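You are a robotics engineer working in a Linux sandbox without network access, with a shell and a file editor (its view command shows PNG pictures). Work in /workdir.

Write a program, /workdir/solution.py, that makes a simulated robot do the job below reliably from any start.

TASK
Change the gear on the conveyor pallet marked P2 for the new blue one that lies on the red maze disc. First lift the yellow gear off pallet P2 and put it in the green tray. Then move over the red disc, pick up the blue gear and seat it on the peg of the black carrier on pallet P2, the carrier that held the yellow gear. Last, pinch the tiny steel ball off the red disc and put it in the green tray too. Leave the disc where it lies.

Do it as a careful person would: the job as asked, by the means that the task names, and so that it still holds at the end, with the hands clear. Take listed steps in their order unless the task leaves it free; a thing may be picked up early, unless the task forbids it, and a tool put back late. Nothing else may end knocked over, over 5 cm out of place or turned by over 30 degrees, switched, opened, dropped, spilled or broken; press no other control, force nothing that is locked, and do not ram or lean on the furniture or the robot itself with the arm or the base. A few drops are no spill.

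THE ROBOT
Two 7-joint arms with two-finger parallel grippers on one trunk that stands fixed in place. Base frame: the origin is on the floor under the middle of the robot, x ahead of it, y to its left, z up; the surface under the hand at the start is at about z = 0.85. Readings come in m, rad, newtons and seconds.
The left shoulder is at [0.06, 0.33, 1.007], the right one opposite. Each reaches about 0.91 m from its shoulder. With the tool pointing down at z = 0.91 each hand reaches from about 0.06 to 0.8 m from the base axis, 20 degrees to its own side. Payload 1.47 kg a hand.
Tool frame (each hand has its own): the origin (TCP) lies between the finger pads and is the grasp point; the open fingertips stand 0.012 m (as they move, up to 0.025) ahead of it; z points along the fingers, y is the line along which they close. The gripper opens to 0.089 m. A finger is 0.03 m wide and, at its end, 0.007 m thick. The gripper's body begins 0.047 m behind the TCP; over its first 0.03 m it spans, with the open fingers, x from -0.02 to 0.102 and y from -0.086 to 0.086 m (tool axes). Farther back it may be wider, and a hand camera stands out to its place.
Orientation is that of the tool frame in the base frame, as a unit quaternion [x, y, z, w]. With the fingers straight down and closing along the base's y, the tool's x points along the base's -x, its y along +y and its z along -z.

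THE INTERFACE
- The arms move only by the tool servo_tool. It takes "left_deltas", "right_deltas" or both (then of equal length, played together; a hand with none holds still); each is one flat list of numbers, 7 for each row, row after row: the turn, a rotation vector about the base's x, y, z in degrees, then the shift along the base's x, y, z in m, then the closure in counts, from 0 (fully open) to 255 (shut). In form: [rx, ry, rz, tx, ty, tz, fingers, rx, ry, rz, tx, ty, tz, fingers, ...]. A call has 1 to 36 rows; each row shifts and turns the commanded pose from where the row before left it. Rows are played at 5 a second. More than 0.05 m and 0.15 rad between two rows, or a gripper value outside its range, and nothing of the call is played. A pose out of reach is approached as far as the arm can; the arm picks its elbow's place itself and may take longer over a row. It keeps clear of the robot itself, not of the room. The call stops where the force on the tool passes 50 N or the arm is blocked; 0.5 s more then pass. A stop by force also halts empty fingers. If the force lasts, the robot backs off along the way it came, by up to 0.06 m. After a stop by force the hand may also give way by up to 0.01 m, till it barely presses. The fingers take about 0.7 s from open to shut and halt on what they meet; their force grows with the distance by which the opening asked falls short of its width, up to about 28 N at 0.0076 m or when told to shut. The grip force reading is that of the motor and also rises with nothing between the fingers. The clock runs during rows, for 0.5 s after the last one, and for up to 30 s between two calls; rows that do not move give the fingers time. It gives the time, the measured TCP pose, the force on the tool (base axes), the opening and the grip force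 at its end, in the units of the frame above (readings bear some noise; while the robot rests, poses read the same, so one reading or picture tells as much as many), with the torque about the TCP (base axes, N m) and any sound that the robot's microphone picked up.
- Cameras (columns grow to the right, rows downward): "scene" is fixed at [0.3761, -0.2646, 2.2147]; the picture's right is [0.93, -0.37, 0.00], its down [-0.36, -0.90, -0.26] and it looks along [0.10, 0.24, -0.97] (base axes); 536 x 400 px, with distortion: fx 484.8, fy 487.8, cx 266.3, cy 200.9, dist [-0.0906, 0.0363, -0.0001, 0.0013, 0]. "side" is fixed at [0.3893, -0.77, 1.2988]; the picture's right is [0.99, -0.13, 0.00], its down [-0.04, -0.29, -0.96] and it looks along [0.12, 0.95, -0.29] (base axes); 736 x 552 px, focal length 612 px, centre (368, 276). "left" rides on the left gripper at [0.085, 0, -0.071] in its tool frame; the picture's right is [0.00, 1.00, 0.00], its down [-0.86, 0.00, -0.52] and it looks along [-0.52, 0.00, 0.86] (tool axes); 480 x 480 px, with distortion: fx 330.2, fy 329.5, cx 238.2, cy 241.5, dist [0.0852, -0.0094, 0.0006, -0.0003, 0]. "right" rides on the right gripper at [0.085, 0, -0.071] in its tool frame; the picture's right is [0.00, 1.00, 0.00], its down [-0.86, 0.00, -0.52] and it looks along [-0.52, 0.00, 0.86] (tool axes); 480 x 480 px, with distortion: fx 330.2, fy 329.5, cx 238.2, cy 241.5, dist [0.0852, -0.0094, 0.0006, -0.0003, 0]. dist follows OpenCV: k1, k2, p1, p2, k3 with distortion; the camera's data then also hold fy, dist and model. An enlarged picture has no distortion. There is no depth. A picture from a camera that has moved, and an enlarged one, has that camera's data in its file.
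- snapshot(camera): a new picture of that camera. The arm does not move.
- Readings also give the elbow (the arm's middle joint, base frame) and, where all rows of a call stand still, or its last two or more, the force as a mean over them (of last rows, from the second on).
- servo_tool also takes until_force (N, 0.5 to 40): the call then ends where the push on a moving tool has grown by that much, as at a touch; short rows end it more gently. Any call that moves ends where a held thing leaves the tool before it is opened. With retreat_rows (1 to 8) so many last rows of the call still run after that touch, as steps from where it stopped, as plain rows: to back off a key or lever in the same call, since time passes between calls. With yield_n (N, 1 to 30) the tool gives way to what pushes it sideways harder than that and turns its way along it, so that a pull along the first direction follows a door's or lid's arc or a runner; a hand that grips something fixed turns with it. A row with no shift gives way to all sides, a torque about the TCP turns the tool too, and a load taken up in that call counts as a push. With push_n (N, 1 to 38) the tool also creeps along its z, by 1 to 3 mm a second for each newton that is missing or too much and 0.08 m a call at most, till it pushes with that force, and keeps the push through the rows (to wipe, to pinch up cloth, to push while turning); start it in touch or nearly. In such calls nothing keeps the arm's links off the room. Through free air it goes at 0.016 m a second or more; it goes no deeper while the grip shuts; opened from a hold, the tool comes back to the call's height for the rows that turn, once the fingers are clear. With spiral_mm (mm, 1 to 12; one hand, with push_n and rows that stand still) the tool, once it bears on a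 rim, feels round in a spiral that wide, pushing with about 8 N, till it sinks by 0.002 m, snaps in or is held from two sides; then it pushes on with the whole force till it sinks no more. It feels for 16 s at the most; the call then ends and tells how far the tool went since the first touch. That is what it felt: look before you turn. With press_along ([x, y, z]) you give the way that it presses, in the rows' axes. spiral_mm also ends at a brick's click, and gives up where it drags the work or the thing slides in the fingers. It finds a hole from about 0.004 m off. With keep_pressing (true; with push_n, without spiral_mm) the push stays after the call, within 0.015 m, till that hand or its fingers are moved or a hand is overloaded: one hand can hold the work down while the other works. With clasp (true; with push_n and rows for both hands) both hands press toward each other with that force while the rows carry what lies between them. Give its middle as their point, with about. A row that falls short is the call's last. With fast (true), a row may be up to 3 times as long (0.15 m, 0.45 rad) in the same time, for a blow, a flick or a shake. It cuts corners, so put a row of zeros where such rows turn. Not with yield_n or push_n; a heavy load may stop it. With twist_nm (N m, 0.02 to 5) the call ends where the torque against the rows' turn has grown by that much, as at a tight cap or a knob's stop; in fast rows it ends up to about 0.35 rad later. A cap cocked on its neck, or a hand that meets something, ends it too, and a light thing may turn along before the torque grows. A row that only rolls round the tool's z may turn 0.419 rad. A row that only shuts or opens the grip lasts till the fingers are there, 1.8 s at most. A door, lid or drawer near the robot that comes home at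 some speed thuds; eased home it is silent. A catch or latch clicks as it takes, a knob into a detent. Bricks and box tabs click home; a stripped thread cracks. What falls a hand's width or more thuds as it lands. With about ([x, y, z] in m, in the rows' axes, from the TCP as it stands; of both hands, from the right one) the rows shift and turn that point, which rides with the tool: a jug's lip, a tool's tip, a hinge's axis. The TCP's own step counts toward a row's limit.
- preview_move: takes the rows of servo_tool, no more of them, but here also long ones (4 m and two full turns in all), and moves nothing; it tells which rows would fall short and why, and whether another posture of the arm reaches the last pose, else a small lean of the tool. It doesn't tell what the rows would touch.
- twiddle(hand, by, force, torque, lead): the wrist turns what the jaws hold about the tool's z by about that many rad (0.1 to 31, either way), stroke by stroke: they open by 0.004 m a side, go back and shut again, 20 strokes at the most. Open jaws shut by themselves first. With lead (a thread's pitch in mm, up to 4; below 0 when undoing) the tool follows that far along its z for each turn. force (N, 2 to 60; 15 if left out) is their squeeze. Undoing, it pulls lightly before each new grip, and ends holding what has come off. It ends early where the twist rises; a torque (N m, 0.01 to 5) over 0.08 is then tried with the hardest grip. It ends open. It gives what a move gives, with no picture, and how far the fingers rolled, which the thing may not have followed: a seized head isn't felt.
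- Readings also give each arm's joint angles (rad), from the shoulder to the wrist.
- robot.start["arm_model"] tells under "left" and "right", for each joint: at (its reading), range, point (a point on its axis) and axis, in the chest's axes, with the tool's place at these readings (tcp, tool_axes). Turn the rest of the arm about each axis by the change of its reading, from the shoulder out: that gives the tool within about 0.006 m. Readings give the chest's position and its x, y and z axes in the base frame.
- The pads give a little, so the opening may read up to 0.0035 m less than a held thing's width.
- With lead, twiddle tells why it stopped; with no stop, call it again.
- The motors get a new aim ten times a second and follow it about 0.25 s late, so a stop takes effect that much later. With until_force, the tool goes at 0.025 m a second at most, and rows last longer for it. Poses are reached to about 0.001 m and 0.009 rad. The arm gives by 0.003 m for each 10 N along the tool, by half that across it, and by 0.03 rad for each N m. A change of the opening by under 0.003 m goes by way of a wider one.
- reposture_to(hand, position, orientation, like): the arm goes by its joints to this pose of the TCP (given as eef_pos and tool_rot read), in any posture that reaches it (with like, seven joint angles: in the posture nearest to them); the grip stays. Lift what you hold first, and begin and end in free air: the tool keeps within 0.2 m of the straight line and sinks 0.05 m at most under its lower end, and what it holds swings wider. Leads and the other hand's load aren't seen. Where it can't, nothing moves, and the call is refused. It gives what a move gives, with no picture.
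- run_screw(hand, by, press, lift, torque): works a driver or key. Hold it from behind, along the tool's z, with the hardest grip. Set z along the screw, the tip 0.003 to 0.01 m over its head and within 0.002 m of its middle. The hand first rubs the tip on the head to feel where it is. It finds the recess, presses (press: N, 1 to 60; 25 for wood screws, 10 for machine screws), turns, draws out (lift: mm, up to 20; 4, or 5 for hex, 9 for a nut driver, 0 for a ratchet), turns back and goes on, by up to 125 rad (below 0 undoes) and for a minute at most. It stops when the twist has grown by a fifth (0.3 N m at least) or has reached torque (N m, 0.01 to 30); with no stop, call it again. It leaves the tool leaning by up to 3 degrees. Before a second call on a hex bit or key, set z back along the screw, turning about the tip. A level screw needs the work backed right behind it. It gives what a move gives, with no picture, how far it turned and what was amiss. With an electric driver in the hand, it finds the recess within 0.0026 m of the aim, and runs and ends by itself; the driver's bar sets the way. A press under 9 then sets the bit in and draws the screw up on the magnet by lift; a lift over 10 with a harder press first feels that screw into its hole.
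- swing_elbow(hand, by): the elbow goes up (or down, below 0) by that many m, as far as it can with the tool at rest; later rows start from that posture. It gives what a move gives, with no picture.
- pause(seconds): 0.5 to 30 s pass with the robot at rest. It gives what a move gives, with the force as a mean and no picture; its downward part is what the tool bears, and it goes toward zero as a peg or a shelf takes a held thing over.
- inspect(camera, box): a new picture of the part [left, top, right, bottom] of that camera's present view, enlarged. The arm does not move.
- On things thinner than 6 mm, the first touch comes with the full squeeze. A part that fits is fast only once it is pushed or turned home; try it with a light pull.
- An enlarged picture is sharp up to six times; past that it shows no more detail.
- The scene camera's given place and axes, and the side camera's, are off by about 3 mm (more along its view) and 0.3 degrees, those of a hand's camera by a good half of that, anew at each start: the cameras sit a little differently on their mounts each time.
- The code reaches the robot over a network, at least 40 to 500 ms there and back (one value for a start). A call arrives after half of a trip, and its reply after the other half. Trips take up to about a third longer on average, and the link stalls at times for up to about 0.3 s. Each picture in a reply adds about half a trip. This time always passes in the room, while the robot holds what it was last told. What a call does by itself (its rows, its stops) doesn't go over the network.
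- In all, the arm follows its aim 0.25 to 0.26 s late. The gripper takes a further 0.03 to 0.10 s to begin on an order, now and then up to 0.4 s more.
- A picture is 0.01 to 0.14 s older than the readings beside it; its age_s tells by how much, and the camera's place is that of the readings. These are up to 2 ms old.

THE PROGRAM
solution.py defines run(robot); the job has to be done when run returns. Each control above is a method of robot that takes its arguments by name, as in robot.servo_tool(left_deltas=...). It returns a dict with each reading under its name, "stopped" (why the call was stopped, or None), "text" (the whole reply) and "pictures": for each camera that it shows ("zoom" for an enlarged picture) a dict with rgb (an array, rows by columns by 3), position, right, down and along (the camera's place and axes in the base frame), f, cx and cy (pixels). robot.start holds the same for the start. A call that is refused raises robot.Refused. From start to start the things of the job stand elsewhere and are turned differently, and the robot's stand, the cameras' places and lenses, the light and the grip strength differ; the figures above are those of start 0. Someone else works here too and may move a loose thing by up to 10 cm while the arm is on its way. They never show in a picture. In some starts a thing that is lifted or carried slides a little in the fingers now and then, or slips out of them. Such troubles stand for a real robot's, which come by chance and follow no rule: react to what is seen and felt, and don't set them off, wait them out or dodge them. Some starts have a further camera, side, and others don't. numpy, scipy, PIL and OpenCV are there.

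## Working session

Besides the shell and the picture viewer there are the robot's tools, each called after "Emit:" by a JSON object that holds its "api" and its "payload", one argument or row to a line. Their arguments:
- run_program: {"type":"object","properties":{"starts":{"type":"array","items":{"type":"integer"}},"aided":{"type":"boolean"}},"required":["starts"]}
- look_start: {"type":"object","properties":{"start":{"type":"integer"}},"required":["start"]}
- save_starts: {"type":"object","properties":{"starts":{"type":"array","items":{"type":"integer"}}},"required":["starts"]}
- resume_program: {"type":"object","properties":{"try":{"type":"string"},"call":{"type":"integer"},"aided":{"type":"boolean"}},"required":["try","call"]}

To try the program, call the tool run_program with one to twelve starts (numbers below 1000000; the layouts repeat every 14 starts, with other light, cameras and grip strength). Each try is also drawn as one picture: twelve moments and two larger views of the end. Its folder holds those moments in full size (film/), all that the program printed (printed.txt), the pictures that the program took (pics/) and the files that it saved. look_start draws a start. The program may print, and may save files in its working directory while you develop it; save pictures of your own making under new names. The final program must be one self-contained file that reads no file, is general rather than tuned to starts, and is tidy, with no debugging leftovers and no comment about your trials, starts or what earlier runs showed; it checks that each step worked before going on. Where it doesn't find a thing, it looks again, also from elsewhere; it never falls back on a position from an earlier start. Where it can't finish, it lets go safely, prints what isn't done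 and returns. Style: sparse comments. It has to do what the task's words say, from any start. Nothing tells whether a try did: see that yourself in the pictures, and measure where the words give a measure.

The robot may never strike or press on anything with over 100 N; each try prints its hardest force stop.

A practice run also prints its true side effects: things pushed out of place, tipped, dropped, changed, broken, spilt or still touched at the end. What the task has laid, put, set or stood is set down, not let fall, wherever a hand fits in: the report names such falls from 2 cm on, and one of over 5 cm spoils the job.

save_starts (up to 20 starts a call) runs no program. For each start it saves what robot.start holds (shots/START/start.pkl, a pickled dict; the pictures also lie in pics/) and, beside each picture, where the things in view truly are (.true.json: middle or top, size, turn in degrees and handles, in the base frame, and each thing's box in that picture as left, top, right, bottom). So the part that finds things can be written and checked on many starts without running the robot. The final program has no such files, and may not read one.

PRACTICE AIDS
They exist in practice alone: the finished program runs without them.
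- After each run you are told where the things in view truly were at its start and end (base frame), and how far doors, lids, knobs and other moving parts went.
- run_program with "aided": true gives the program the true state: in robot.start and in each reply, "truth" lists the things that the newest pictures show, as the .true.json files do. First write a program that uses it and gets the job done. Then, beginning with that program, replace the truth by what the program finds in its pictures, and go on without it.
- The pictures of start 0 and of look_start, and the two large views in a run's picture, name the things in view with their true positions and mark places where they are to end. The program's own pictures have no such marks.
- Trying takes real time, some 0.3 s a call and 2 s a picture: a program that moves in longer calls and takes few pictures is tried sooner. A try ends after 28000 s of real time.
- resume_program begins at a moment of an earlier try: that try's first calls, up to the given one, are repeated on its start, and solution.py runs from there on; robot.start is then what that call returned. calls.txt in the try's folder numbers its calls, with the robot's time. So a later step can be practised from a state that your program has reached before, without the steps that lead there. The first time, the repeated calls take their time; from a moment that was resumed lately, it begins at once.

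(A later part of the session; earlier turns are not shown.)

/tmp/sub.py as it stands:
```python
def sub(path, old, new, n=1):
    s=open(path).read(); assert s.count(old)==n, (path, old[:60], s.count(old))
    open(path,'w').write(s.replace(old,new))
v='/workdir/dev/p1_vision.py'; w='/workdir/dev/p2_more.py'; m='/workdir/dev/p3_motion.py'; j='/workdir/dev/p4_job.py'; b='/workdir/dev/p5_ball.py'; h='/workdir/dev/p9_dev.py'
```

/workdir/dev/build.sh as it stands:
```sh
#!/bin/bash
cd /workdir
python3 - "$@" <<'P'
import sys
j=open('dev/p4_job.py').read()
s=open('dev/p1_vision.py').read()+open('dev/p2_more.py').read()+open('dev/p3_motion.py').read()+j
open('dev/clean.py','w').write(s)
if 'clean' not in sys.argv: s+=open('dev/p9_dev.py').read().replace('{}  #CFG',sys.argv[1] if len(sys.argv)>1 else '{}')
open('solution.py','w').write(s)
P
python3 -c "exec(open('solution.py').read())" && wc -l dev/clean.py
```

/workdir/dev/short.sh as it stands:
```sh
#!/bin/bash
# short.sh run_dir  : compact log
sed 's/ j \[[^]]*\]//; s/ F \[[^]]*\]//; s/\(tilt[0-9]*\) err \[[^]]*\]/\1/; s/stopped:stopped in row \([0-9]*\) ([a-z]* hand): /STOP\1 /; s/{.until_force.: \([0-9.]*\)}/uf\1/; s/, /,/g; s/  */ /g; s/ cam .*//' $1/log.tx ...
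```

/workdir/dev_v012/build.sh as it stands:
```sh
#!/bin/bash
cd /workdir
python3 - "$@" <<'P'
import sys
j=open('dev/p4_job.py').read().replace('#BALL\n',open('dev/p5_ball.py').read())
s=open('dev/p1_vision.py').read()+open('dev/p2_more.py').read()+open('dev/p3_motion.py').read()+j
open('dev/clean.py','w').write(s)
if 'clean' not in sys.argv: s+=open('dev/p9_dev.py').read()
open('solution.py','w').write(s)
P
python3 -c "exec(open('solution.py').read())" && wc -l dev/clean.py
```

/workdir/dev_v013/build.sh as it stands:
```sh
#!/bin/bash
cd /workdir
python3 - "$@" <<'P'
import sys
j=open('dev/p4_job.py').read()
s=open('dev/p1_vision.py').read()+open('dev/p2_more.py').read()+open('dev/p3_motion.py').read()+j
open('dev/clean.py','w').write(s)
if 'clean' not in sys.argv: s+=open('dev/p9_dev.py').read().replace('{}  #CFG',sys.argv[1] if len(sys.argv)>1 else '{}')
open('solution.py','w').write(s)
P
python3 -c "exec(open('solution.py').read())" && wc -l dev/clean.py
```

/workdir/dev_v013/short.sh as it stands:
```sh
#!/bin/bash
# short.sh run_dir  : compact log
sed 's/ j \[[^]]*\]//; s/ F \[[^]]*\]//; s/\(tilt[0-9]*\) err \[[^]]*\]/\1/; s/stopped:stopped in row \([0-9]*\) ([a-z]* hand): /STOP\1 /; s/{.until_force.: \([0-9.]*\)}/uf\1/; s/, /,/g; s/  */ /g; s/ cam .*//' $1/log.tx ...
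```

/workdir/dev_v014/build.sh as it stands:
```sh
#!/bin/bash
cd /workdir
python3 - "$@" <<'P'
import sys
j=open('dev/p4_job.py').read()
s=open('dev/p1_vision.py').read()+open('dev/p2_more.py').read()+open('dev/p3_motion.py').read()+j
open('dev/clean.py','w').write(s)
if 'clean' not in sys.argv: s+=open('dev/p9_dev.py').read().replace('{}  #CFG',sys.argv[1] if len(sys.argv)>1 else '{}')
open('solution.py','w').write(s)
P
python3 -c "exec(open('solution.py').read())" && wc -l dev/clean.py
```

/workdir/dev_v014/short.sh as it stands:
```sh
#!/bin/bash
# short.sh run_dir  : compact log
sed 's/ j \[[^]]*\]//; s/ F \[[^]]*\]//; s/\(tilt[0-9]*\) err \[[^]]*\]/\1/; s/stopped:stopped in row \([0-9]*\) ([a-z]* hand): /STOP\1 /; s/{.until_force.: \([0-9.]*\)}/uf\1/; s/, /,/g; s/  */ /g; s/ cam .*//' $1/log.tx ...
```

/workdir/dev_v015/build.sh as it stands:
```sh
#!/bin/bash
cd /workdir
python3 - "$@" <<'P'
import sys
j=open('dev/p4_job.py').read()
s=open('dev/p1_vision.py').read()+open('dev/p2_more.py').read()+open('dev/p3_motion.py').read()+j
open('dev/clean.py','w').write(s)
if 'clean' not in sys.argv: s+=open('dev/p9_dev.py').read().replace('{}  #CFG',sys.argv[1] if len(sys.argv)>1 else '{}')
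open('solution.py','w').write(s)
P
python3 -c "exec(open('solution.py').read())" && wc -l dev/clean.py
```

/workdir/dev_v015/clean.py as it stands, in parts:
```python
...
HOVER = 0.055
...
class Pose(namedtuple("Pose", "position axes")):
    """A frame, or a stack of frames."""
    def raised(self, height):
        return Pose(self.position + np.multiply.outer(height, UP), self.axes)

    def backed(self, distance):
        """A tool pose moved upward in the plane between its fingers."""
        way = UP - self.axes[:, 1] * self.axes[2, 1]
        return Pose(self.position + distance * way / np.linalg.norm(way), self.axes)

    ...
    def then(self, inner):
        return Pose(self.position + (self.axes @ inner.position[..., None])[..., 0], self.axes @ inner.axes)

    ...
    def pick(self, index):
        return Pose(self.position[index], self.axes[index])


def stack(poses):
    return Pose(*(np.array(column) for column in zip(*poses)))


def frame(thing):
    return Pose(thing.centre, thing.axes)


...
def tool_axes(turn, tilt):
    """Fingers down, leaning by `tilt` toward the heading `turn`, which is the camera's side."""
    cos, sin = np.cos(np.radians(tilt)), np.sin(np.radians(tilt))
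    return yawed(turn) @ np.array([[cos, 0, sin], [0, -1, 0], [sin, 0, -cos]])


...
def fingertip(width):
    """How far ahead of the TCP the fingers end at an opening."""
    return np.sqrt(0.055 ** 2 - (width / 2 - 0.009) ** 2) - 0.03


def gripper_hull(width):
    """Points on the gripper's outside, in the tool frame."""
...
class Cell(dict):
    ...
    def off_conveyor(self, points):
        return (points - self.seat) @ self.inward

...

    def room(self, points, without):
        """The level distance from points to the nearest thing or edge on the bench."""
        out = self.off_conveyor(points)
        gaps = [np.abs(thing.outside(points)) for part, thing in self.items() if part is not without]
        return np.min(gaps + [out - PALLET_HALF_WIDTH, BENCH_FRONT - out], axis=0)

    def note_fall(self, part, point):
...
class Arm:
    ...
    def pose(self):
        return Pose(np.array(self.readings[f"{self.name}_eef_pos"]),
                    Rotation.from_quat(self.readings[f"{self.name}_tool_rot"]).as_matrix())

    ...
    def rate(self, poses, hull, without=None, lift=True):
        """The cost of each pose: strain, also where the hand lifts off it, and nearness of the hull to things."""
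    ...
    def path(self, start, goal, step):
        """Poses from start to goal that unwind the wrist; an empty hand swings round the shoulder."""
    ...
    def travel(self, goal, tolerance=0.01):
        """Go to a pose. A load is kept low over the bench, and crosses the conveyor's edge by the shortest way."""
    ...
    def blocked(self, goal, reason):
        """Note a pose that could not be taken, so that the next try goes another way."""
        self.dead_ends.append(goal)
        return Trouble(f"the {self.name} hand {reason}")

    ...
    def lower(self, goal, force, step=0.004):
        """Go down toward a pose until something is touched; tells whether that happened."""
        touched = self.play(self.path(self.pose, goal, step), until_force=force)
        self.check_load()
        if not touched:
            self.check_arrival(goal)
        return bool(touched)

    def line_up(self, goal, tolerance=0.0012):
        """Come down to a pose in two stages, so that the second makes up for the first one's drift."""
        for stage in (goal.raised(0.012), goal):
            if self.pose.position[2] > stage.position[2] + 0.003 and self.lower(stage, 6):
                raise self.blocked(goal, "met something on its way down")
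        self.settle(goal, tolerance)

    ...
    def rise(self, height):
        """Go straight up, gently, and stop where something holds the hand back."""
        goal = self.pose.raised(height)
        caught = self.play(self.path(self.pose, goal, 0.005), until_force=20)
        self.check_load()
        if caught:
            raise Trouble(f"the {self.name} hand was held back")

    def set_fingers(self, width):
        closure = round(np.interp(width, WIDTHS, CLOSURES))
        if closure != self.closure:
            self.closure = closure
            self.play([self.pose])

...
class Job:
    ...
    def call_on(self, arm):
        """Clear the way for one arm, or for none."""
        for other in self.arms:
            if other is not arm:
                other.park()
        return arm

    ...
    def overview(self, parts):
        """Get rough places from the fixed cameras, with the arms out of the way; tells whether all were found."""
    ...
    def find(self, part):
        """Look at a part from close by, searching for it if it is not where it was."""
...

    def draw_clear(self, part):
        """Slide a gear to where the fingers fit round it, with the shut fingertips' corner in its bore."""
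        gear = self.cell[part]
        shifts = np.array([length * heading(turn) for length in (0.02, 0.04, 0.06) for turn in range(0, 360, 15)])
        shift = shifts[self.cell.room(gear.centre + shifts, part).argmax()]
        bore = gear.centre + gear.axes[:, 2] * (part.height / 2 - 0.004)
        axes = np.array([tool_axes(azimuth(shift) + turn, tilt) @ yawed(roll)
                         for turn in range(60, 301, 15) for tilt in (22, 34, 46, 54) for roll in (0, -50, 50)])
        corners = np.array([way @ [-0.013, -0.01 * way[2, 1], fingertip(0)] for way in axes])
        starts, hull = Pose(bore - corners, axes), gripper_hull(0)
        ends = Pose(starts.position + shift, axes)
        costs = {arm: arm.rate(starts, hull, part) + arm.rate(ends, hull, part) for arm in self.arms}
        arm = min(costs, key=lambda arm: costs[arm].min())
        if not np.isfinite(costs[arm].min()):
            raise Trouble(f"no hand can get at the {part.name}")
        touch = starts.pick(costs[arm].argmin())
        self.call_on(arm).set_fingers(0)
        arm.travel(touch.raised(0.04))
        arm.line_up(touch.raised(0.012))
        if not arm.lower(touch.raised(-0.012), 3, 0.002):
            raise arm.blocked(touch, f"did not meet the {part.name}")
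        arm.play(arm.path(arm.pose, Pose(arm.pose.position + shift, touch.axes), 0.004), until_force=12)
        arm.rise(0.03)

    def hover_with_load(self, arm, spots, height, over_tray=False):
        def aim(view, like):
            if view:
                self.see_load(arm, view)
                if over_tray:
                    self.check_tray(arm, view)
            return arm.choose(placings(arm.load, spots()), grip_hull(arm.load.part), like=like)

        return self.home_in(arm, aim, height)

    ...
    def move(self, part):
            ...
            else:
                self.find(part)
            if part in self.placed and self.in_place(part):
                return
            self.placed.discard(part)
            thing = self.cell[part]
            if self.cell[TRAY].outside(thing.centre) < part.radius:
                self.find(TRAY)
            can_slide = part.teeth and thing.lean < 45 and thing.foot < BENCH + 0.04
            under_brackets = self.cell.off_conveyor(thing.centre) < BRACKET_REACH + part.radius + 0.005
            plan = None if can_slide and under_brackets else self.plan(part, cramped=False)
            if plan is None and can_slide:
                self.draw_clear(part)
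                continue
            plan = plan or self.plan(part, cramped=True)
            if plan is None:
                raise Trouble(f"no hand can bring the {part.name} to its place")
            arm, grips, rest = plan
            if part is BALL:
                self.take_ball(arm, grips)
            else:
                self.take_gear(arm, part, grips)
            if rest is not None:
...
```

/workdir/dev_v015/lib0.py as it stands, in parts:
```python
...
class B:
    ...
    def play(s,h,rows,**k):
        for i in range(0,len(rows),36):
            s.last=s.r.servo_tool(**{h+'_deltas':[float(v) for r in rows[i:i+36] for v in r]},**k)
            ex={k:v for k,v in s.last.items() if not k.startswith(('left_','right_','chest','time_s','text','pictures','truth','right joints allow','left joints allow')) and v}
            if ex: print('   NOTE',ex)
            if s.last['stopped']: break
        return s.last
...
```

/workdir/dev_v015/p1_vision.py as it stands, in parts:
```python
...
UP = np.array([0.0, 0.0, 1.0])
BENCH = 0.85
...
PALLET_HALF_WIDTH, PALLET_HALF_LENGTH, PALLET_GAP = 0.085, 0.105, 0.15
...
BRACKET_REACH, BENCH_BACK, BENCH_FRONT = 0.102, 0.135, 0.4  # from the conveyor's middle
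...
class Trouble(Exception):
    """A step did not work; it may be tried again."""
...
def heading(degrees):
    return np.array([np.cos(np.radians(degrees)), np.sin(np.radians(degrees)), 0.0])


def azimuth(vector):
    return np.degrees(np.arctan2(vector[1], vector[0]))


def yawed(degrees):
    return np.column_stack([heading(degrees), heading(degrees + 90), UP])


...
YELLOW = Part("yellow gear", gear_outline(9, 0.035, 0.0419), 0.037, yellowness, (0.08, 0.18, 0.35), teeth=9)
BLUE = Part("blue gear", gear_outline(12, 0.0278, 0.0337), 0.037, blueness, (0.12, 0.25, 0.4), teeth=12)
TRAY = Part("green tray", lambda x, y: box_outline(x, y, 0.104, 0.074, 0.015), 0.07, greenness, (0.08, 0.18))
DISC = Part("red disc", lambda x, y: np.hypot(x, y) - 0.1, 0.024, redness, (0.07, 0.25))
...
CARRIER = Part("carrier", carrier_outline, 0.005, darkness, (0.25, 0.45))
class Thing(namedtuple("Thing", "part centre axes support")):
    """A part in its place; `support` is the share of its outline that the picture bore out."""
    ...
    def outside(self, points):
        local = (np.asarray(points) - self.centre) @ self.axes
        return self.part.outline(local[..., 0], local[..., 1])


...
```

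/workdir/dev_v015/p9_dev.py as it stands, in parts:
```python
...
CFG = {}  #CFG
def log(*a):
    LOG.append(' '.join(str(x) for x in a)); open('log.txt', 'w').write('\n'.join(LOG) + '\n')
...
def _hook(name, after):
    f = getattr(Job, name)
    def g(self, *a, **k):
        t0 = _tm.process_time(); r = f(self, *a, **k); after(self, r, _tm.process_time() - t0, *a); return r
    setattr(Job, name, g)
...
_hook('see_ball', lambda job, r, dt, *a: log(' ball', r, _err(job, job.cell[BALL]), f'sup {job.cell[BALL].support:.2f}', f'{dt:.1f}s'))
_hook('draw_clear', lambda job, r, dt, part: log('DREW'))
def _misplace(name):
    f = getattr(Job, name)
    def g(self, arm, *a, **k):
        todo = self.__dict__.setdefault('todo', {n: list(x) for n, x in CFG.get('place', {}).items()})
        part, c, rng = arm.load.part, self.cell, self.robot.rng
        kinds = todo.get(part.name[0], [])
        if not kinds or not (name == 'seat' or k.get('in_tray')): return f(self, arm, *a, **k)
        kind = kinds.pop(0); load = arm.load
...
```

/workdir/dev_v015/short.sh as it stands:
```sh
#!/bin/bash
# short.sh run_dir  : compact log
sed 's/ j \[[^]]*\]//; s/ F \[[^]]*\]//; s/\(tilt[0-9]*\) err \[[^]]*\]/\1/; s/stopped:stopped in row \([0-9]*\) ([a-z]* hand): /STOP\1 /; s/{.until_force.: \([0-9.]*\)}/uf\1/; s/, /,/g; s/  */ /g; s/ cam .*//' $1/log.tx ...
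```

View /workdir/runs/032_start109/film.png

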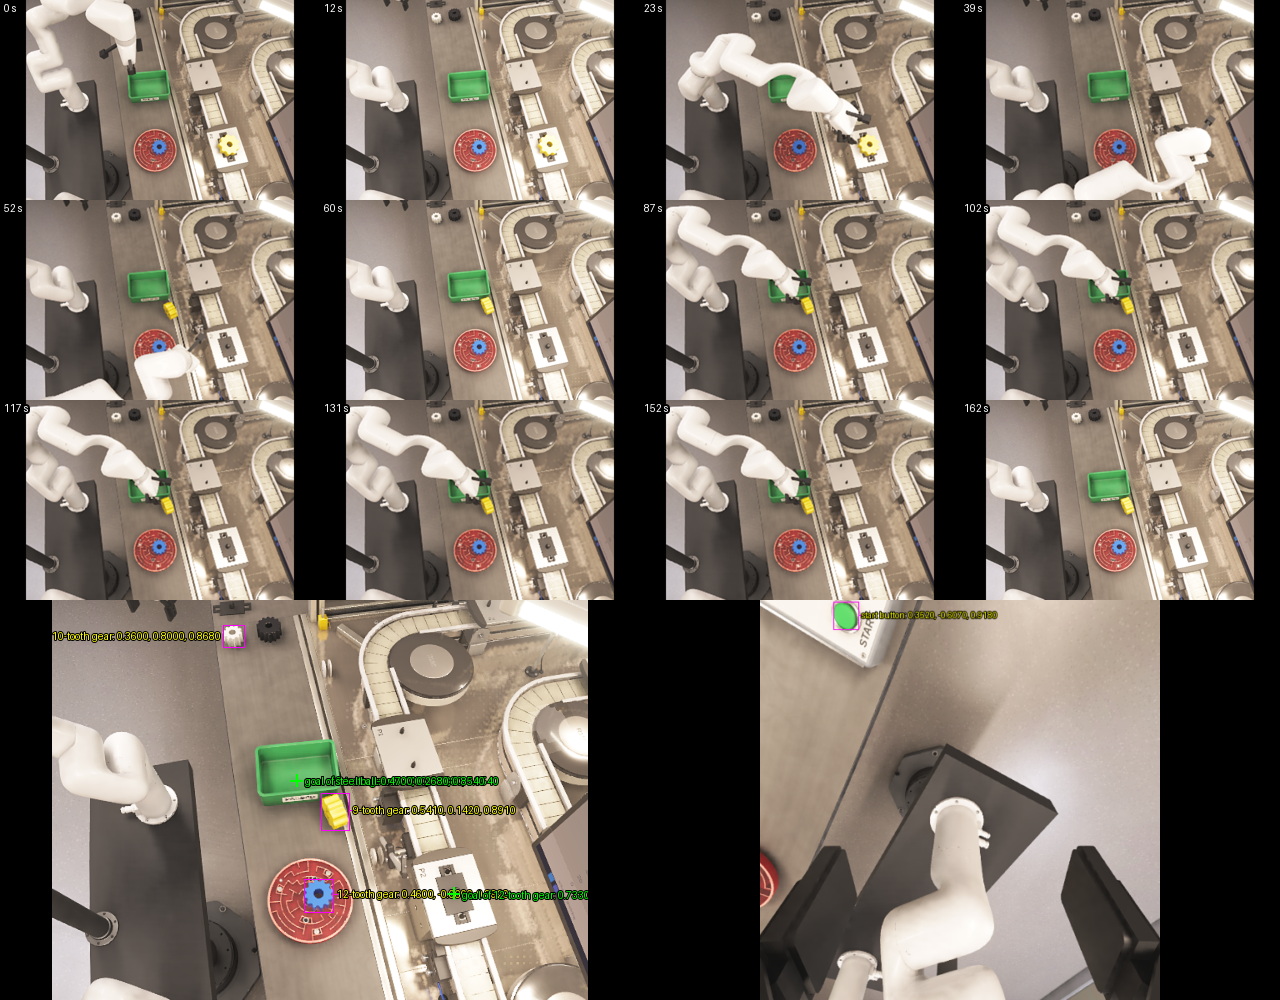

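```bash
cd /workdir; python3 - <<'E'
exec(open('/tmp/sub.py').read())
sub(m,'''    def room(self, points, without):
        """The level distance from points to the nearest thing or edge on the bench."""
        out = self.off_conveyor(points)
        gaps = [np.abs(thing.outside(points)) for part, thing in self.items() if part is not without]
        return np.min(gaps + [out - PALLET_HALF_WIDTH, BENCH_FRONT - out], axis=0)
''','''    def way_out(self, part):
        """The short level shift that takes a part farthest from the things and edges around it."""
        shifts = np.array([length * heading(turn) for length in (0.02, 0.04, 0.06) for turn in range(0, 360, 15)])
        points = self[part].centre + shifts
        out = self.off_conveyor(points)
        gaps = [np.abs(thing.outside(points)) for thing in self.values() if thing.part is not part and thing.lean < 45]
        return shifts[np.min(gaps + [out - PALLET_HALF_WIDTH, BENCH_FRONT - out], axis=0).argmax()]
''')
s=open(j).read(); a=s.index('    def draw_clear'); b=s.index('    def hover_with_load')
s=s[:a]+'''    def start_of_shift(self, part, starts, shift, width):
        """Bring the hand that can best shift a part over the best of the poses to start from."""
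        ends, hull = Pose(starts.position + shift, starts.axes), gripper_hull(width)
        costs = {arm: arm.rate(starts, hull, part) + arm.rate(ends, hull, part) for arm in self.arms}
        arm = min(costs, key=lambda arm: costs[arm].min())
        if not np.isfinite(costs[arm].min()):
            raise Trouble(f"no hand can get at the {part.name}")
        start = starts.pick(costs[arm].argmin())
        self.call_on(arm).set_fingers(width)
        arm.travel(start.backed(self.cell[part].top - start.position[2] + HOVER))
        return arm, start

    def draw_clear(self, part):
        """Slide a lying gear to where the fingers fit round it, with the shut fingertips' corner in its bore."""
        gear, shift = self.cell[part], self.cell.way_out(part)
        bore = gear.centre + gear.axes[:, 2] * (part.height / 2 - 0.004)
        axes = np.array([tool_axes(azimuth(shift) + turn, tilt) @ yawed(roll)
                         for turn in range(60, 301, 15) for tilt in (22, 34, 46, 54) for roll in (0, -50, 50)])
        corners = np.array([way @ [-0.013, -0.01 * way[2, 1], fingertip(0)] for way in axes])
        arm, touch = self.start_of_shift(part, Pose(bore - corners, axes), shift, 0)
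        arm.line_up(touch.raised(0.012))
        if not arm.lower(touch.raised(-0.012), 3, 0.002):
            raise arm.blocked(touch, f"did not meet the {part.name}")
        arm.play(arm.path(arm.pose, Pose(arm.pose.position + shift, touch.axes), 0.004), until_force=12)
        arm.rise(0.03)

    def lift_clear(self, part):
        """Pinch a standing gear by its faces, and stand it where the fingers fit round its teeth."""
        shift, width = self.cell.way_out(part), part.height + 0.02
        grips = stack([Pose(0.012 * heading(turn), np.column_stack([-side * heading(turn + 90), side * UP, -heading(turn)]))
                       for turn in range(0, 360, 10) for side in (-1, 1)])
        arm, pinch = self.start_of_shift(part, frame(self.cell[part]).then(grips), shift, width)
        if arm.lower(pinch, 4):
            raise arm.blocked(pinch, f"came down on the {part.name}")
        arm.set_fingers(0)
        if abs(arm.width - part.height) > 0.008:
            raise arm.blocked(pinch, f"missed the {part.name}")
        arm.rise(0.01)
        goal = Pose(pinch.position + shift, pinch.axes)
        arm.play(arm.path(arm.pose, goal.raised(0.01), 0.004), until_force=12)
        arm.lower(arm.pose.raised(-0.045), 3.5, 0.0025)
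        arm.set_fingers(width)
        arm.lower(arm.pose.backed(HOVER), 20)

'''+s[b:]
open(j,'w').write(s)
sub(j,'''            can_slide = part.teeth and thing.lean < 45 and thing.foot < BENCH + 0.04
            under_brackets = self.cell.off_conveyor(thing.centre) < BRACKET_REACH + part.radius + 0.005
            plan = None if can_slide and under_brackets else self.plan(part, cramped=False)
            if plan is None and can_slide:
                self.draw_clear(part)
                continue
''','''            can_shift, lying = part.teeth and thing.foot < BENCH + 0.04, thing.lean < 45
            under_brackets = self.cell.off_conveyor(thing.centre) < BRACKET_REACH + part.radius + 0.005
            plan = None if can_shift and lying and under_brackets else self.plan(part, cramped=False)
            if plan is None and can_shift:
                (self.draw_clear if lying else self.lift_clear)(part)
                continue
''')
sub(h,'''_hook('draw_clear', lambda job, r, dt, part: log('DREW'))
''','''_hook('draw_clear', lambda job, r, dt, part: log('DREW'))
_hook('lift_clear', lambda job, r, dt, part: log('LIFTED CLEAR'))
if 'carrier' in CFG:
    def _survey(self):
        self.cell[CARRIER] = Thing(CARRIER, np.array([*CFG['carrier'], 1.0055]), yawed(90), 0)
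        self.overview([YELLOW, BLUE, TRAY, DISC]); self.find(TRAY)
    Job.survey = _survey
''')
E
dev/build.sh "{'carrier':[0.7325,-0.143]}"
```

```text
1369 dev/clean.py
```

Emit:
{"api": "resume_program", "payload": {
  "try": "runs/032_start109",
  "call": 26,
  "aided": true
}}

```text
start 109: the program ran to its end; ended at 841 s after 495 calls; force stops 0; side effects: red disc ball on the floor; picture: runs/033_start109/film.png
truly, at the start (base frame, m): 9-tooth gear middle [0.733, -0.143, 1.026], turned -73.0 degrees; good tray top [0.47, 0.267, 0.854], turned -6.0 degrees; 12-tooth gear middle [0.46, -0.06, 0.892], turned -90.0 degrees; carrier top [0.732, -0.143, 1.008], turned -90.0 degrees; steel ball middle [0.38, -0.003, 0.878], turned -132.0 degrees; mode switch middle [0.428, -0.612, 0.924], turned to 0.0 degrees (shut 0.0, open 90.0); start button middle [0.352, -0.607, 0.918], slid to -0.0 (shut 0.0, open 0.004); stop button middle [0.352, -0.663, 0.918], slid to -0.0 (shut 0.0, open 0.004); loading stop switch middle [0.428, -0.678, 0.924], turned to 0.0 degrees (shut 0.0, open 90.0); jog button middle [0.352, -0.719, 0.918], slid to -0.0 (shut 0.0, open 0.004); inspection stop switch middle [0.428, -0.744, 0.924], turned to 0.0 degrees (shut 0.0, open 90.0); check button middle [0.352, -0.775, 0.918], slid to -0.0 (shut 0.0, open 0.004); passed-parts tray middle [0.47, 0.267, 0.885], turned -6.0 degrees; ring light switch middle [0.428, -0.81, 0.924], turned to 0.0 degrees (shut 0.0, open 90.0); reset button middle [0.352, -0.831, 0.918], slid to -0.0 (shut 0.0, open 0.004); speed dial middle [0.512, -0.832, 0.924], turned to 90.0 degrees (shut 0.0, open 180.0)
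truly, at the end (base frame, m): 9-tooth gear middle [0.479, 0.257, 0.872], turned 20.0 degrees; good tray top [0.47, 0.267, 0.854], turned -6.0 degrees; 12-tooth gear middle [0.732, -0.142, 1.026], turned -66.0 degrees; carrier top [0.733, -0.143, 1.008], turned -90.0 degrees; start button middle [0.352, -0.607, 0.918], slid to -0.0 (shut 0.0, open 0.004); stop button middle [0.352, -0.663, 0.918], slid to -0.0 (shut 0.0, open 0.004); jog button middle [0.352, -0.719, 0.918], slid to -0.0 (shut 0.0, open 0.004); mode switch middle [0.428, -0.612, 0.924], turned to 0.0 degrees (shut 0.0, open 90.0); loading stop switch middle [0.428, -0.678, 0.924], turned to 0.0 degrees (shut 0.0, open 90.0); check button middle [0.352, -0.775, 0.918], slid to -0.0 (shut 0.0, open 0.004); inspection stop switch middle [0.428, -0.744, 0.924], turned to 0.0 degrees (shut 0.0, open 90.0); reset button middle [0.352, -0.831, 0.918], slid to -0.0 (shut 0.0, open 0.004); ring light switch middle [0.428, -0.81, 0.924], turned to 0.0 degrees (shut 0.0, open 90.0); 10-tooth gear middle [0.36, 0.8, 0.868], turned 90.0 degrees
truly, parts that move: mode switch turns from 0 (shut) to 90 (open) degrees: 0 at the start, 0 to 0 on the way, 0 at the end; start button slides from 0 (shut) to 4 (open) mm: -0 at the start, -0 to -0 on the way, -0 at the end; stop button slides from 0 (shut) to 4 (open) mm: -0 at the start, -0 to -0 on the way, -0 at the end; loading stop switch turns from 0 (shut) to 90 (open) degrees: 0 at the start, 0 to 0 on the way, 0 at the end; jog button slides from 0 (shut) to 4 (open) mm: -0 at the start, -0 to -0 on the way, -0 at the end; inspection stop switch turns from 0 (shut) to 90 (open) degrees: 0 at the start, 0 to 0 on the way, 0 at the end; check button slides from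 0 (shut) to 4 (open) mm: -0 at the start, -0 to -0 on the way, -0 at the end; ring light switch turns from 0 (shut) to 90 (open) degrees: 0 at the start, 0 to 0 on the way, 0 at the end
Setback: the yellow gear slipped out of the left hand
Setback: the left hand does not see the steel ball under it
Setback: the left hand does not see the steel ball under it
Setback: no hand can bring the steel ball to its place
Setback: the left hand does not see the steel ball under it
Setback: the left hand does not see the steel ball under it
Setback: the left hand does not see the steel ball under it
Setback: the left hand does not see the steel ball under it
Setback: the left hand does not see the steel ball under it
Setback: the left hand does not see the steel ball under it
Setback: the left hand does not see the steel ball under it
Setback: the left hand does not see the steel ball under it
Setback: the left hand does not see the steel ball under it
Not done: put the steel ball in the tray; check the result with the hands clear
end 840.9 pictures 279
```

```bash
cd /workdir && dev/short.sh runs/033_start109 | head -150; ls runs/033_start109 runs/033_start109/film
```

```text
 #1 t61.4 l 2r [0.1999,0.5801,1.2071] az60 tilt0 w 0.0889 
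 #2 t62.4 r 2r [0.1998,-0.5799,1.2065] az-60 tilt0 w 0.0891 
 see yellow gear True [0.401,-0.209,0.879] err [0.6,-0.2,10.5] yaw 137 lean 0.0 sup 0.85 2.9s
 see blue gear True [0.462,-0.048,0.879] err [1.7,12.1,-13.5] yaw 151 lean 0.0 sup 0.64 0.5s
 see green tray True [0.468,0.2653,0.885] yaw 180 lean 0.0 sup 0.41 0.1s
 see red disc True [0.4403,-0.0649,0.862] yaw 168 lean 0.0 sup 0.43 0.1s
 #4 t69.4 l 13r [0.4193,0.2719,1.1533] az-9 tilt28 w 0.0889 
 see green tray True [0.471,0.267,0.885] err [1.2,-0.3,0.0] yaw 175 lean 0.0 sup 0.96 0.1s
 #6 t73.5 l 16r [0.3776,-0.1706,0.9974] az-58 tilt28 w 0.0889 
 see yellow gear True [0.401,-0.209,0.869] err [1.0,0.1,0.8] yaw 137 lean 0.0 sup 1.00 0.2s
PLAN yellow gear ('left',12,None) 2.5s
 #8 t77.8 l 4r [0.4014,-0.2089,0.9317] az-73 tilt12 w 0.0889 
 see yellow gear True [0.4,-0.209,0.869] err [0.3,0.2,0.8] yaw 137 lean 0.0 sup 0.84 0.3s
 #10 t79.4 l 3r [0.4005,-0.2082,0.9226] az-73 tilt12 w 0.0889 uf6
 #11 t80.6 l 3r [0.3995,-0.2091,0.9124] az-73 tilt12 w 0.0889 uf6
 see yellow gear True [0.401,-0.209,0.869] err [0.6,0.0,0.6] yaw 137 lean 0.0 sup 0.84 0.2s
 #13 t83.5 l 10r [0.4007,-0.2102,0.873] az-73 tilt12 w 0.0889 uf6
 #14 t85.1 l 1r [0.4005,-0.2096,0.8733] az-74 tilt12 w 0.0823 
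 truth 9-tooth gear [0.4,-0.208,0.873] tilt 0
 #15 t87.1 l 7r [0.4009,-0.2087,0.9021] az-74 tilt12 w 0.0829 uf20
 load [0.401,-0.208,0.873] err [0.7,-0.0,-0.2] hold [-6.6,-0.1,28.5] tilt 12.2
 truth 9-tooth gear [0.402,0.058,0.884] tilt 24
 #17 t92.2 l 22r [0.4277,0.0269,0.9866] az-66 tilt12 w 0.0031 STOP14 the held thing left the tool;
TROUBLE the yellow gear slipped out of the left hand
 #18 t93.2 l 1r [0.4257,0.0234,0.9865] az-67 tilt12 w 0.0188 
 #19 t95.0 l 6r [0.3929,0.0559,1.0089] az-40 tilt28 w 0.0188 
 #20 t96.2 l 1r [0.393,0.0559,1.0091] az-40 tilt28 w 0.089 heard:thud,thud
 see yellow gear True [0.403,0.057,0.884] err [1.2,-1.4,0.2] yaw -174 lean 23.7 sup 0.92 5.0s
PLAN yellow gear ('left',12,None) 1.4s
 #22 t106.4 l 15r [0.3817,0.0727,0.9577] az57 tilt20 w 0.089 
 see yellow gear True [0.405,0.058,0.884] err [2.8,-0.4,0.4] yaw -174 lean 24.3 sup 0.89 0.7s
 #24 t108.4 l 3r [0.3879,0.0698,0.9502] az56 tilt20 w 0.089 uf6
 #25 t109.6 l 3r [0.3883,0.0696,0.9381] az57 tilt21 w 0.089 uf6
 see yellow gear True [0.405,0.058,0.884] err [3.2,-0.5,0.4] yaw -174 lean 24.2 sup 0.87 3.0s
 #27 t116.0 l 14r [0.4055,0.0587,0.8882] az56 tilt21 w 0.089 uf6
 #28 t117.5 l 1r [0.4052,0.0588,0.8884] az56 tilt20 w 0.0828 
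 truth 9-tooth gear [0.404,0.057,0.913] tilt 25
 #29 t119.5 l 7r [0.4046,0.0588,0.9173] az56 tilt20 w 0.0828 uf20
 load [0.405,0.058,0.913] err [-0.4,0.5,-0.7] hold [-0.9,-0.8,4.0] tilt 11.6
 truth 9-tooth gear [0.48,0.254,0.957] tilt 6
 #31 t128.8 l 24r [0.4793,0.2551,0.9746] az-70 tilt12 w 0.0832 
 load [0.48,0.254,0.957] err [0.0,-0.3,0.0] hold [-2.0,-0.3,17.5] tilt 17.2
 see green tray True [0.47,0.267,0.885] err [0.4,-0.0,0.0] yaw 175 lean 0.0 sup 0.63 0.3s
 truth 9-tooth gear [0.484,0.258,0.97] tilt 1
 #33 t133.4 l 4r [0.4836,0.2611,0.9867] az-70 tilt17 w 0.0832 
 load [0.484,0.258,0.97] err [0.4,-0.4,0.5] hold [-1.6,-0.3,17.5] tilt 17.3
 see green tray True [0.47,0.267,0.885] err [0.2,-0.1,0.0] yaw 175 lean 0.0 sup 0.65 0.3s
 truth 9-tooth gear [0.479,0.255,0.899] tilt 0
 #35 t138.5 l 18r [0.4779,0.2585,0.9159] az-70 tilt17 w 0.0832 uf6
 truth 9-tooth gear [0.479,0.257,0.887] tilt 0
 #36 t139.7 l 3r [0.4787,0.2598,0.9041] az-70 tilt17 w 0.0832 uf6
 truth 9-tooth gear [0.479,0.257,0.873] tilt 0
 #37 t141.9 l 12r [0.4789,0.2598,0.8899] az-70 tilt17 w 0.0832 uf3.5 STOP8 the force on the tool changed 
 #38 t142.8 l 1r [0.4789,0.2598,0.89] az-70 tilt17 w 0.089 
 #39 t145.0 l 8r [0.4787,0.2603,0.9265] az-70 tilt17 w 0.089 uf20
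 #40 t148.1 l 12r [0.4339,0.2639,0.9906] az-10 tilt28 w 0.089 
 see yellow gear True [0.48,0.256,0.873] err [1.5,-0.9,0.9] yaw 100 lean 0.0 sup 0.78 1.3s
 #42 t152.2 l 10r [0.4077,-0.0311,1.0887] az-46 tilt28 w 0.089 
 see red disc True [0.44,-0.06,0.862] err [0.2,-0.4,0.0] yaw 168 lean 0.0 sup 0.89 0.0s
 #44 t153.7 l 4r [0.4287,-0.0141,0.9793] az-43 tilt28 w 0.089 
 see blue gear True [0.46,-0.06,0.893] err [0.3,-0.9,1.0] yaw 150 lean 0.0 sup 0.89 0.3s
PLAN blue gear ('right',30,None) 0.1s
 #46 t160.0 l 26r [0.198,0.5767,1.2076] az60 tilt0 w 0.089 
 #47 t165.4 r 23r [0.4578,-0.0582,0.9653] az15 tilt30 w 0.0891 
 see blue gear True [0.461,-0.059,0.894] err [0.9,0.1,2.2] yaw 120 lean 0.0 sup 0.81 0.5s
 #49 t167.2 r 3r [0.4624,-0.0598,0.956] az15 tilt30 w 0.0891 uf6
 #50 t168.6 r 4r [0.4613,-0.0594,0.9425] az15 tilt30 w 0.0891 uf6
 see blue gear True [0.461,-0.059,0.894] err [1.0,0.0,1.9] yaw 150 lean 0.0 sup 0.80 0.3s
 #52 t170.0 r 1r [0.4612,-0.0591,0.9424] az15 tilt30 w 0.0828 
 #53 t172.6 r 10r [0.461,-0.0579,0.9052] az15 tilt30 w 0.0828 uf6
 #54 t174.3 r 1r [0.461,-0.0579,0.9053] az15 tilt30 w 0.0667 
 truth 12-tooth gear [0.46,-0.059,0.923] tilt 0
 #55 t176.2 r 7r [0.4614,-0.0591,0.9357] az15 tilt30 w 0.0667 uf20
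 load [0.461,-0.059,0.924] err [1.2,0.0,1.3] hold [-5.8,-0.2,9.8] tilt 30.7
 truth 12-tooth gear [0.689,-0.172,1.07] tilt 9
 #57 t180.5 r 16r [0.6938,-0.1683,1.0865] az35 tilt31 w 0.0667 
 load [0.691,-0.171,1.071] err [1.5,1.3,1.2] hold [-11.4,0.1,11.1] tilt 22.5
 see carrier True [0.734,-0.141,1.006] err [0.7,1.7,0.0] yaw 90 lean 0.0 sup 0.52 0.4s
 truth 12-tooth gear [0.734,-0.144,1.076] tilt 2
 #59 t182.6 r 3r [0.741,-0.1389,1.0925] az35 tilt22 w 0.0667 
 load [0.736,-0.143,1.078] err [2.0,1.3,2.4] hold [-11.2,0.2,10.7] tilt 20.2
 truth 12-tooth gear [0.731,-0.142,1.061] tilt 1
 #61 t184.5 r 4r [0.738,-0.1369,1.0776] az35 tilt21 w 0.0675 uf6
 truth 12-tooth gear [0.732,-0.143,1.048] tilt 1
 #62 t185.8 r 4r [0.7391,-0.1376,1.0648] az35 tilt20 w 0.0675 uf6
 truth 12-tooth gear [0.732,-0.142,1.027] tilt 0
 #63 t188.7 r 12r [0.7394,-0.1369,1.0435] az35 tilt20 w 0.0675 uf6 STOP11 the force on the tool change
 #64 t189.7 r 1r [0.7399,-0.1368,1.0432] az35 tilt20 w 0.0831 
 #65 t191.8 r 8r [0.7397,-0.1369,1.08] az35 tilt20 w 0.0831 uf20
 #66 t193.7 r 6r [0.6903,-0.1554,1.1305] az16 tilt28 w 0.0831 
 #67 t195.1 r 1r [0.6903,-0.1553,1.1304] az16 tilt28 w 0.0888 
 see blue gear True [0.734,-0.141,1.027] err [1.7,0.6,1.0] yaw 174 lean 0.0 sup 0.92 0.1s
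 #69 t198.0 r 10r [0.4006,-0.0854,1.0914] az35 tilt28 w 0.0888 
 see red disc True [0.442,-0.059,0.862] err [1.6,0.8,0.0] yaw 168 lean 0.0 sup 0.89 0.0s
 #71 t199.4 r 3r [0.4049,-0.0852,1.0117] az35 tilt27 w 0.0888 
 #74 t205.1 r 11r [0.4464,-0.0613,1.0186] az-35 tilt8 w 0.0888 
 #77 t209.9 r 11r [0.4541,-0.0512,1.0182] az35 tilt4 w 0.0888 
 #80 t213.9 r 11r [0.4399,-0.0549,1.0192] az105 tilt8 w 0.0888 
 #83 t217.8 r 6r [0.4331,-0.0847,1.0169] az70 tilt20 w 0.0888 
 #86 t223.6 r 11r [0.3761,-0.0595,1.0037] az0 tilt36 w 0.0888 
 scan [0.352,-0.121,0.854] err [-27.9,-118.3,-24.0] sup 0.34 11.0s
 #89 t226.4 r 7r [0.3582,-0.0863,0.9887] az40 tilt27 w 0.0888 
 #92 t232.4 r 11r [0.3944,-0.061,0.9941] az-31 tilt8 w 0.0888 
 #95 t237.3 r 11r [0.4035,-0.0504,0.9945] az39 tilt4 w 0.0888 
 scan [0.3,-0.031,0.854] err [-79.5,-28.4,-24.0] sup 0.57 6.5s
PLAN steel ball ('left',0,None) 0.3s
 #98 t244.3 r 22r [0.1988,-0.5812,1.2043] az-60 tilt0 w 0.0888 
 #99 t245.6 l 1r [0.1984,0.5764,1.2076] az60 tilt0 w 0.0227 
 #100 t251.7 l 27r [0.2988,-0.0303,0.9101] az-60 tilt0 w 0.0227 
 ball False [0.3,-0.031,0.854] err [-79.5,-28.4,-24.0] sup 0.57 0.1s
TROUBLE the left hand does not see the steel ball under it
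 #103 t252.9 l 1r [0.2989,-0.0301,0.9102] az-60 tilt0 w 0.039 
 #104 t255.4 l 9r [0.4088,-0.0264,1.0885] az-46 tilt28 w 0.039 
 #105 t256.8 l 1r [0.4087,-0.0265,1.0882] az-46 tilt28 w 0.0886 
 see red disc True [0.438,-0.059,0.862] err [-2.4,0.9,0.0] yaw 168 lean 0.0 sup 0.94 0.0s
 #107 t258.2 l 3r [0.4051,-0.0274,1.0116] az-46 tilt27 w 0.0886 
 #110 t263.0 l 11r [0.4401,-0.0633,1.0203] az-116 tilt8 w 0.0886 
 #113 t268.7 l 11r [0.4463,-0.0685,1.0175] az-46 tilt4 w 0.0886 
 #116 t274.3 l 11r [0.4411,-0.0574,1.0185] az24 tilt8 w 0.0886 
 #119 t278.4 l 6r [0.4115,-0.0543,1.0176] az-11 tilt20 w 0.0886 
 #122 t282.9 l 11r [0.4283,0.005,1.0033] az-81 tilt36 w 0.0886 
 scan [0.539,-0.021,0.854] err [158.8,-17.8,-24.0] sup 0.44 12.5s
PLAN steel ball None 0.5s
PLAN steel ball ('left',0,None) 0.8s
 #125 t287.2 l 1r [0.4283,0.005,1.002] az-81 tilt36 w 0.0225 
 #126 t290.8 l 15r [0.547,-0.016,0.9093] az-160 tilt0 w 0.0225 
 ball False [0.539,-0.021,0.854] err [158.8,-17.8,-24.0] sup 0.44 0.2s
TROUBLE the left hand does not see the steel ball under it
 #129 t292.2 l 1r [0.5473,-0.0163,0.9102] az-160 tilt0 w 0.0385 
 #130 t296.7 l 19r [0.4048,-0.0259,1.0895] az-46 tilt28 w 0.0385 
 #131 t297.8 l 1r [0.4053,-0.0259,1.0894] az-46 tilt28 w 0.0888 
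 see red disc True [0.438,-0.059,0.862] err [-2.2,0.9,0.0] yaw 168 lean 0.0 sup 0.94 0.0s
 #133 t299.2 l 3r [0.4071,-0.0281,1.0121] az-46 tilt27 w 0.0888 
 #136 t304.0 l 11r [0.4364,-0.0626,1.0189] az-116 tilt8 w 0.0888 
 #139 t308.9 l 11r [0.4469,-0.069,1.0177] az-46 tilt4 w 0.0888 
 #142 t313.9 l 11r [0.4416,-0.0586,1.019] az24 tilt8 w 0.0888 
 #145 t317.2 l 6r [0.4117,-0.0536,1.0159] az-11 tilt20 w 0.0888 
 #148 t321.8 l 11r [0.4267,0.0049,1.0045] az-81 tilt36 w 0.0888 
 scan [0.527,0.002,0.854] err [146.6,5.4,-24.0] sup 0.43 10.5s
PLAN steel ball None 0.5s
PLAN steel ball None 0.5s
TROUBLE no hand can bring the steel ball to its place
 #151 t326.8 l 8r [0.4896,0.0275,0.9709] az-35 tilt28 w 0.0888 
 ball False [0.527,0.002,0.854] err [146.6,5.4,-24.0] sup 0.43 0.3s
 #154 t329.0 l 5r [0.4046,-0.0236,1.0883] az-46 tilt28 w 0.0888 
 see red disc True [0.439,-0.06,0.862] err [-1.2,0.3,0.0] yaw 168 lean 0.0 sup 0.92 0.0s
 #156 t330.8 l 5r [0.4919,0.0271,0.9951] az-35 tilt27 w 0.0888 
 #159 t335.5 l 11r [0.5259,-0.0031,0.9982] az-105 tilt8 w 0.0888 
 #162 t340.1 l 11r [0.5371,-0.0048,0.999] az-35 tilt4 w 0.0888 
 #165 t344.4 l 11r [0.5312,0.005,0.9982] az35 tilt8 w 0.0888 
runs/033_start109:
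calls.txt
film
film.png
log.txt
p01.pkl
p02.pkl
p03.pkl
p04.pkl
p05.pkl
p06.pkl
p07.pkl
p08.pkl
p09.pkl
p10.pkl
p100.pkl
p101.pkl
p102.pkl
p103.pkl
p104.pkl
p105.pkl
p106.pkl
p107.pkl
p108.pkl
p109.pkl
p11.pkl
p110.pkl
p111.pkl
p112.pkl
p113.pkl
p114.pkl
p115.pkl
p116.pkl
p117.pkl
p118.pkl
p119.pkl
p12.pkl
p120.pkl
p121.pkl
p122.pkl
p123.pkl
p124.pkl
p125.pkl
p126.pkl
p127.pkl
p128.pkl
p129.pkl
p13.pkl
p130.pkl
p131.pkl
p132.pkl
p133.pkl
p134.pkl
p135.pkl
p136.pkl
p137.pkl
p138.pkl
p139.pkl
p14.pkl
p140.pkl
p141.pkl
p142.pkl
p143.pkl
p144.pkl
p145.pkl
p146.pkl
p147.pkl
p148.pkl
p149.pkl
p15.pkl
p150.pkl
p151.pkl
p152.pkl
p153.pkl
p154.pkl
p155.pkl
p156.pkl
p157.pkl
p158.pkl
p159.pkl
p16.pkl
p160.pkl
p161.pkl
p162.pkl
p163.pkl
p164.pkl
p165.pkl
p166.pkl
p167.pkl
p168.pkl
p169.pkl
p17.pkl
p170.pkl
p171.pkl
p172.pkl
p173.pkl
p174.pkl
p175.pkl
p176.pkl
p177.pkl
p178.pkl
p179.pkl
p18.pkl
p180.pkl
p181.pkl
p182.pkl
p183.pkl
p184.pkl
p185.pkl
p186.pkl
p187.pkl
p188.pkl
p189.pkl
p19.pkl
p190.pkl
p191.pkl
p192.pkl
p193.pkl
p194.pkl
p195.pkl
p196.pkl
p197.pkl
p198.pkl
p199.pkl
p20.pkl
p200.pkl
p201.pkl
p202.pkl
p203.pkl
p204.pkl
p205.pkl
p206.pkl
p207.pkl
p208.pkl
p209.pkl
p21.pkl
p210.pkl
p211.pkl
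p212.pkl
p213.pkl
p214.pkl
p215.pkl
p216.pkl
p217.pkl
p218.pkl
p219.pkl
p22.pkl
p220.pkl
p221.pkl
p222.pkl
p223.pkl
p224.pkl
p225.pkl
p226.pkl
p227.pkl
p228.pkl
p229.pkl
p23.pkl
p230.pkl
p231.pkl
p232.pkl
p233.pkl
p234.pkl
p235.pkl
p236.pkl
p237.pkl
p238.pkl
p239.pkl
p24.pkl
p240.pkl
p241.pkl
p242.pkl
p243.pkl
p244.pkl
p245.pkl
p246.pkl
p247.pkl
p248.pkl
p249.pkl
p25.pkl
p250.pkl
p251.pkl
p252.pkl
p253.pkl
p254.pkl
p255.pkl
p256.pkl
p257.pkl
p258.pkl
p259.pkl
p26.pkl
p260.pkl
p261.pkl
p262.pkl
p263.pkl
p264.pkl
p265.pkl
p266.pkl
p267.pkl
p268.pkl
p269.pkl
p27.pkl
p270.pkl
p271.pkl
p272.pkl
p273.pkl
p274.pkl
p275.pkl
p276.pkl
p277.pkl
p278.pkl
p279.pkl
p28.pkl
p29.pkl
p30.pkl
p31.pkl
p32.pkl
p33.pkl
p34.pkl
p35.pkl
p36.pkl
p37.pkl
p38.pkl
p39.pkl
p40.pkl
p41.pkl
p42.pkl
p43.pkl
p44.pkl
p45.pkl
p46.pkl
p47.pkl
p48.pkl
p49.pkl
p50.pkl
p51.pkl
p52.pkl
p53.pkl
p54.pkl
p55.pkl
p56.pkl
p57.pkl
p58.pkl
p59.pkl
p60.pkl
p61.pkl
p62.pkl
p63.pkl
p64.pkl
p65.pkl
p66.pkl
p67.pkl
p68.pkl
p69.pkl
p70.pkl
p71.pkl
p72.pkl
p73.pkl
p74.pkl
p75.pkl
p76.pkl
p77.pkl
p78.pkl
p79.pkl
p80.pkl
p81.pkl
p82.pkl
p83.pkl
p84.pkl
p85.pkl
p86.pkl
p87.pkl
p88.pkl
p89.pkl
p90.pkl
p91.pkl
p92.pkl
p93.pkl
p94.pkl
p95.pkl
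p96.pkl
p97.pkl
p98.pkl
p99.pkl
pics
printed.txt
solution.py

runs/033_start109/film:
00_0s.png
01_33s.png
02_62s.png
03_92s.png
04_139s.png
05_181s.png
06_263s.png
07_331s.png
08_413s.png
09_514s.png
10_719s.png
11_841s.png
```

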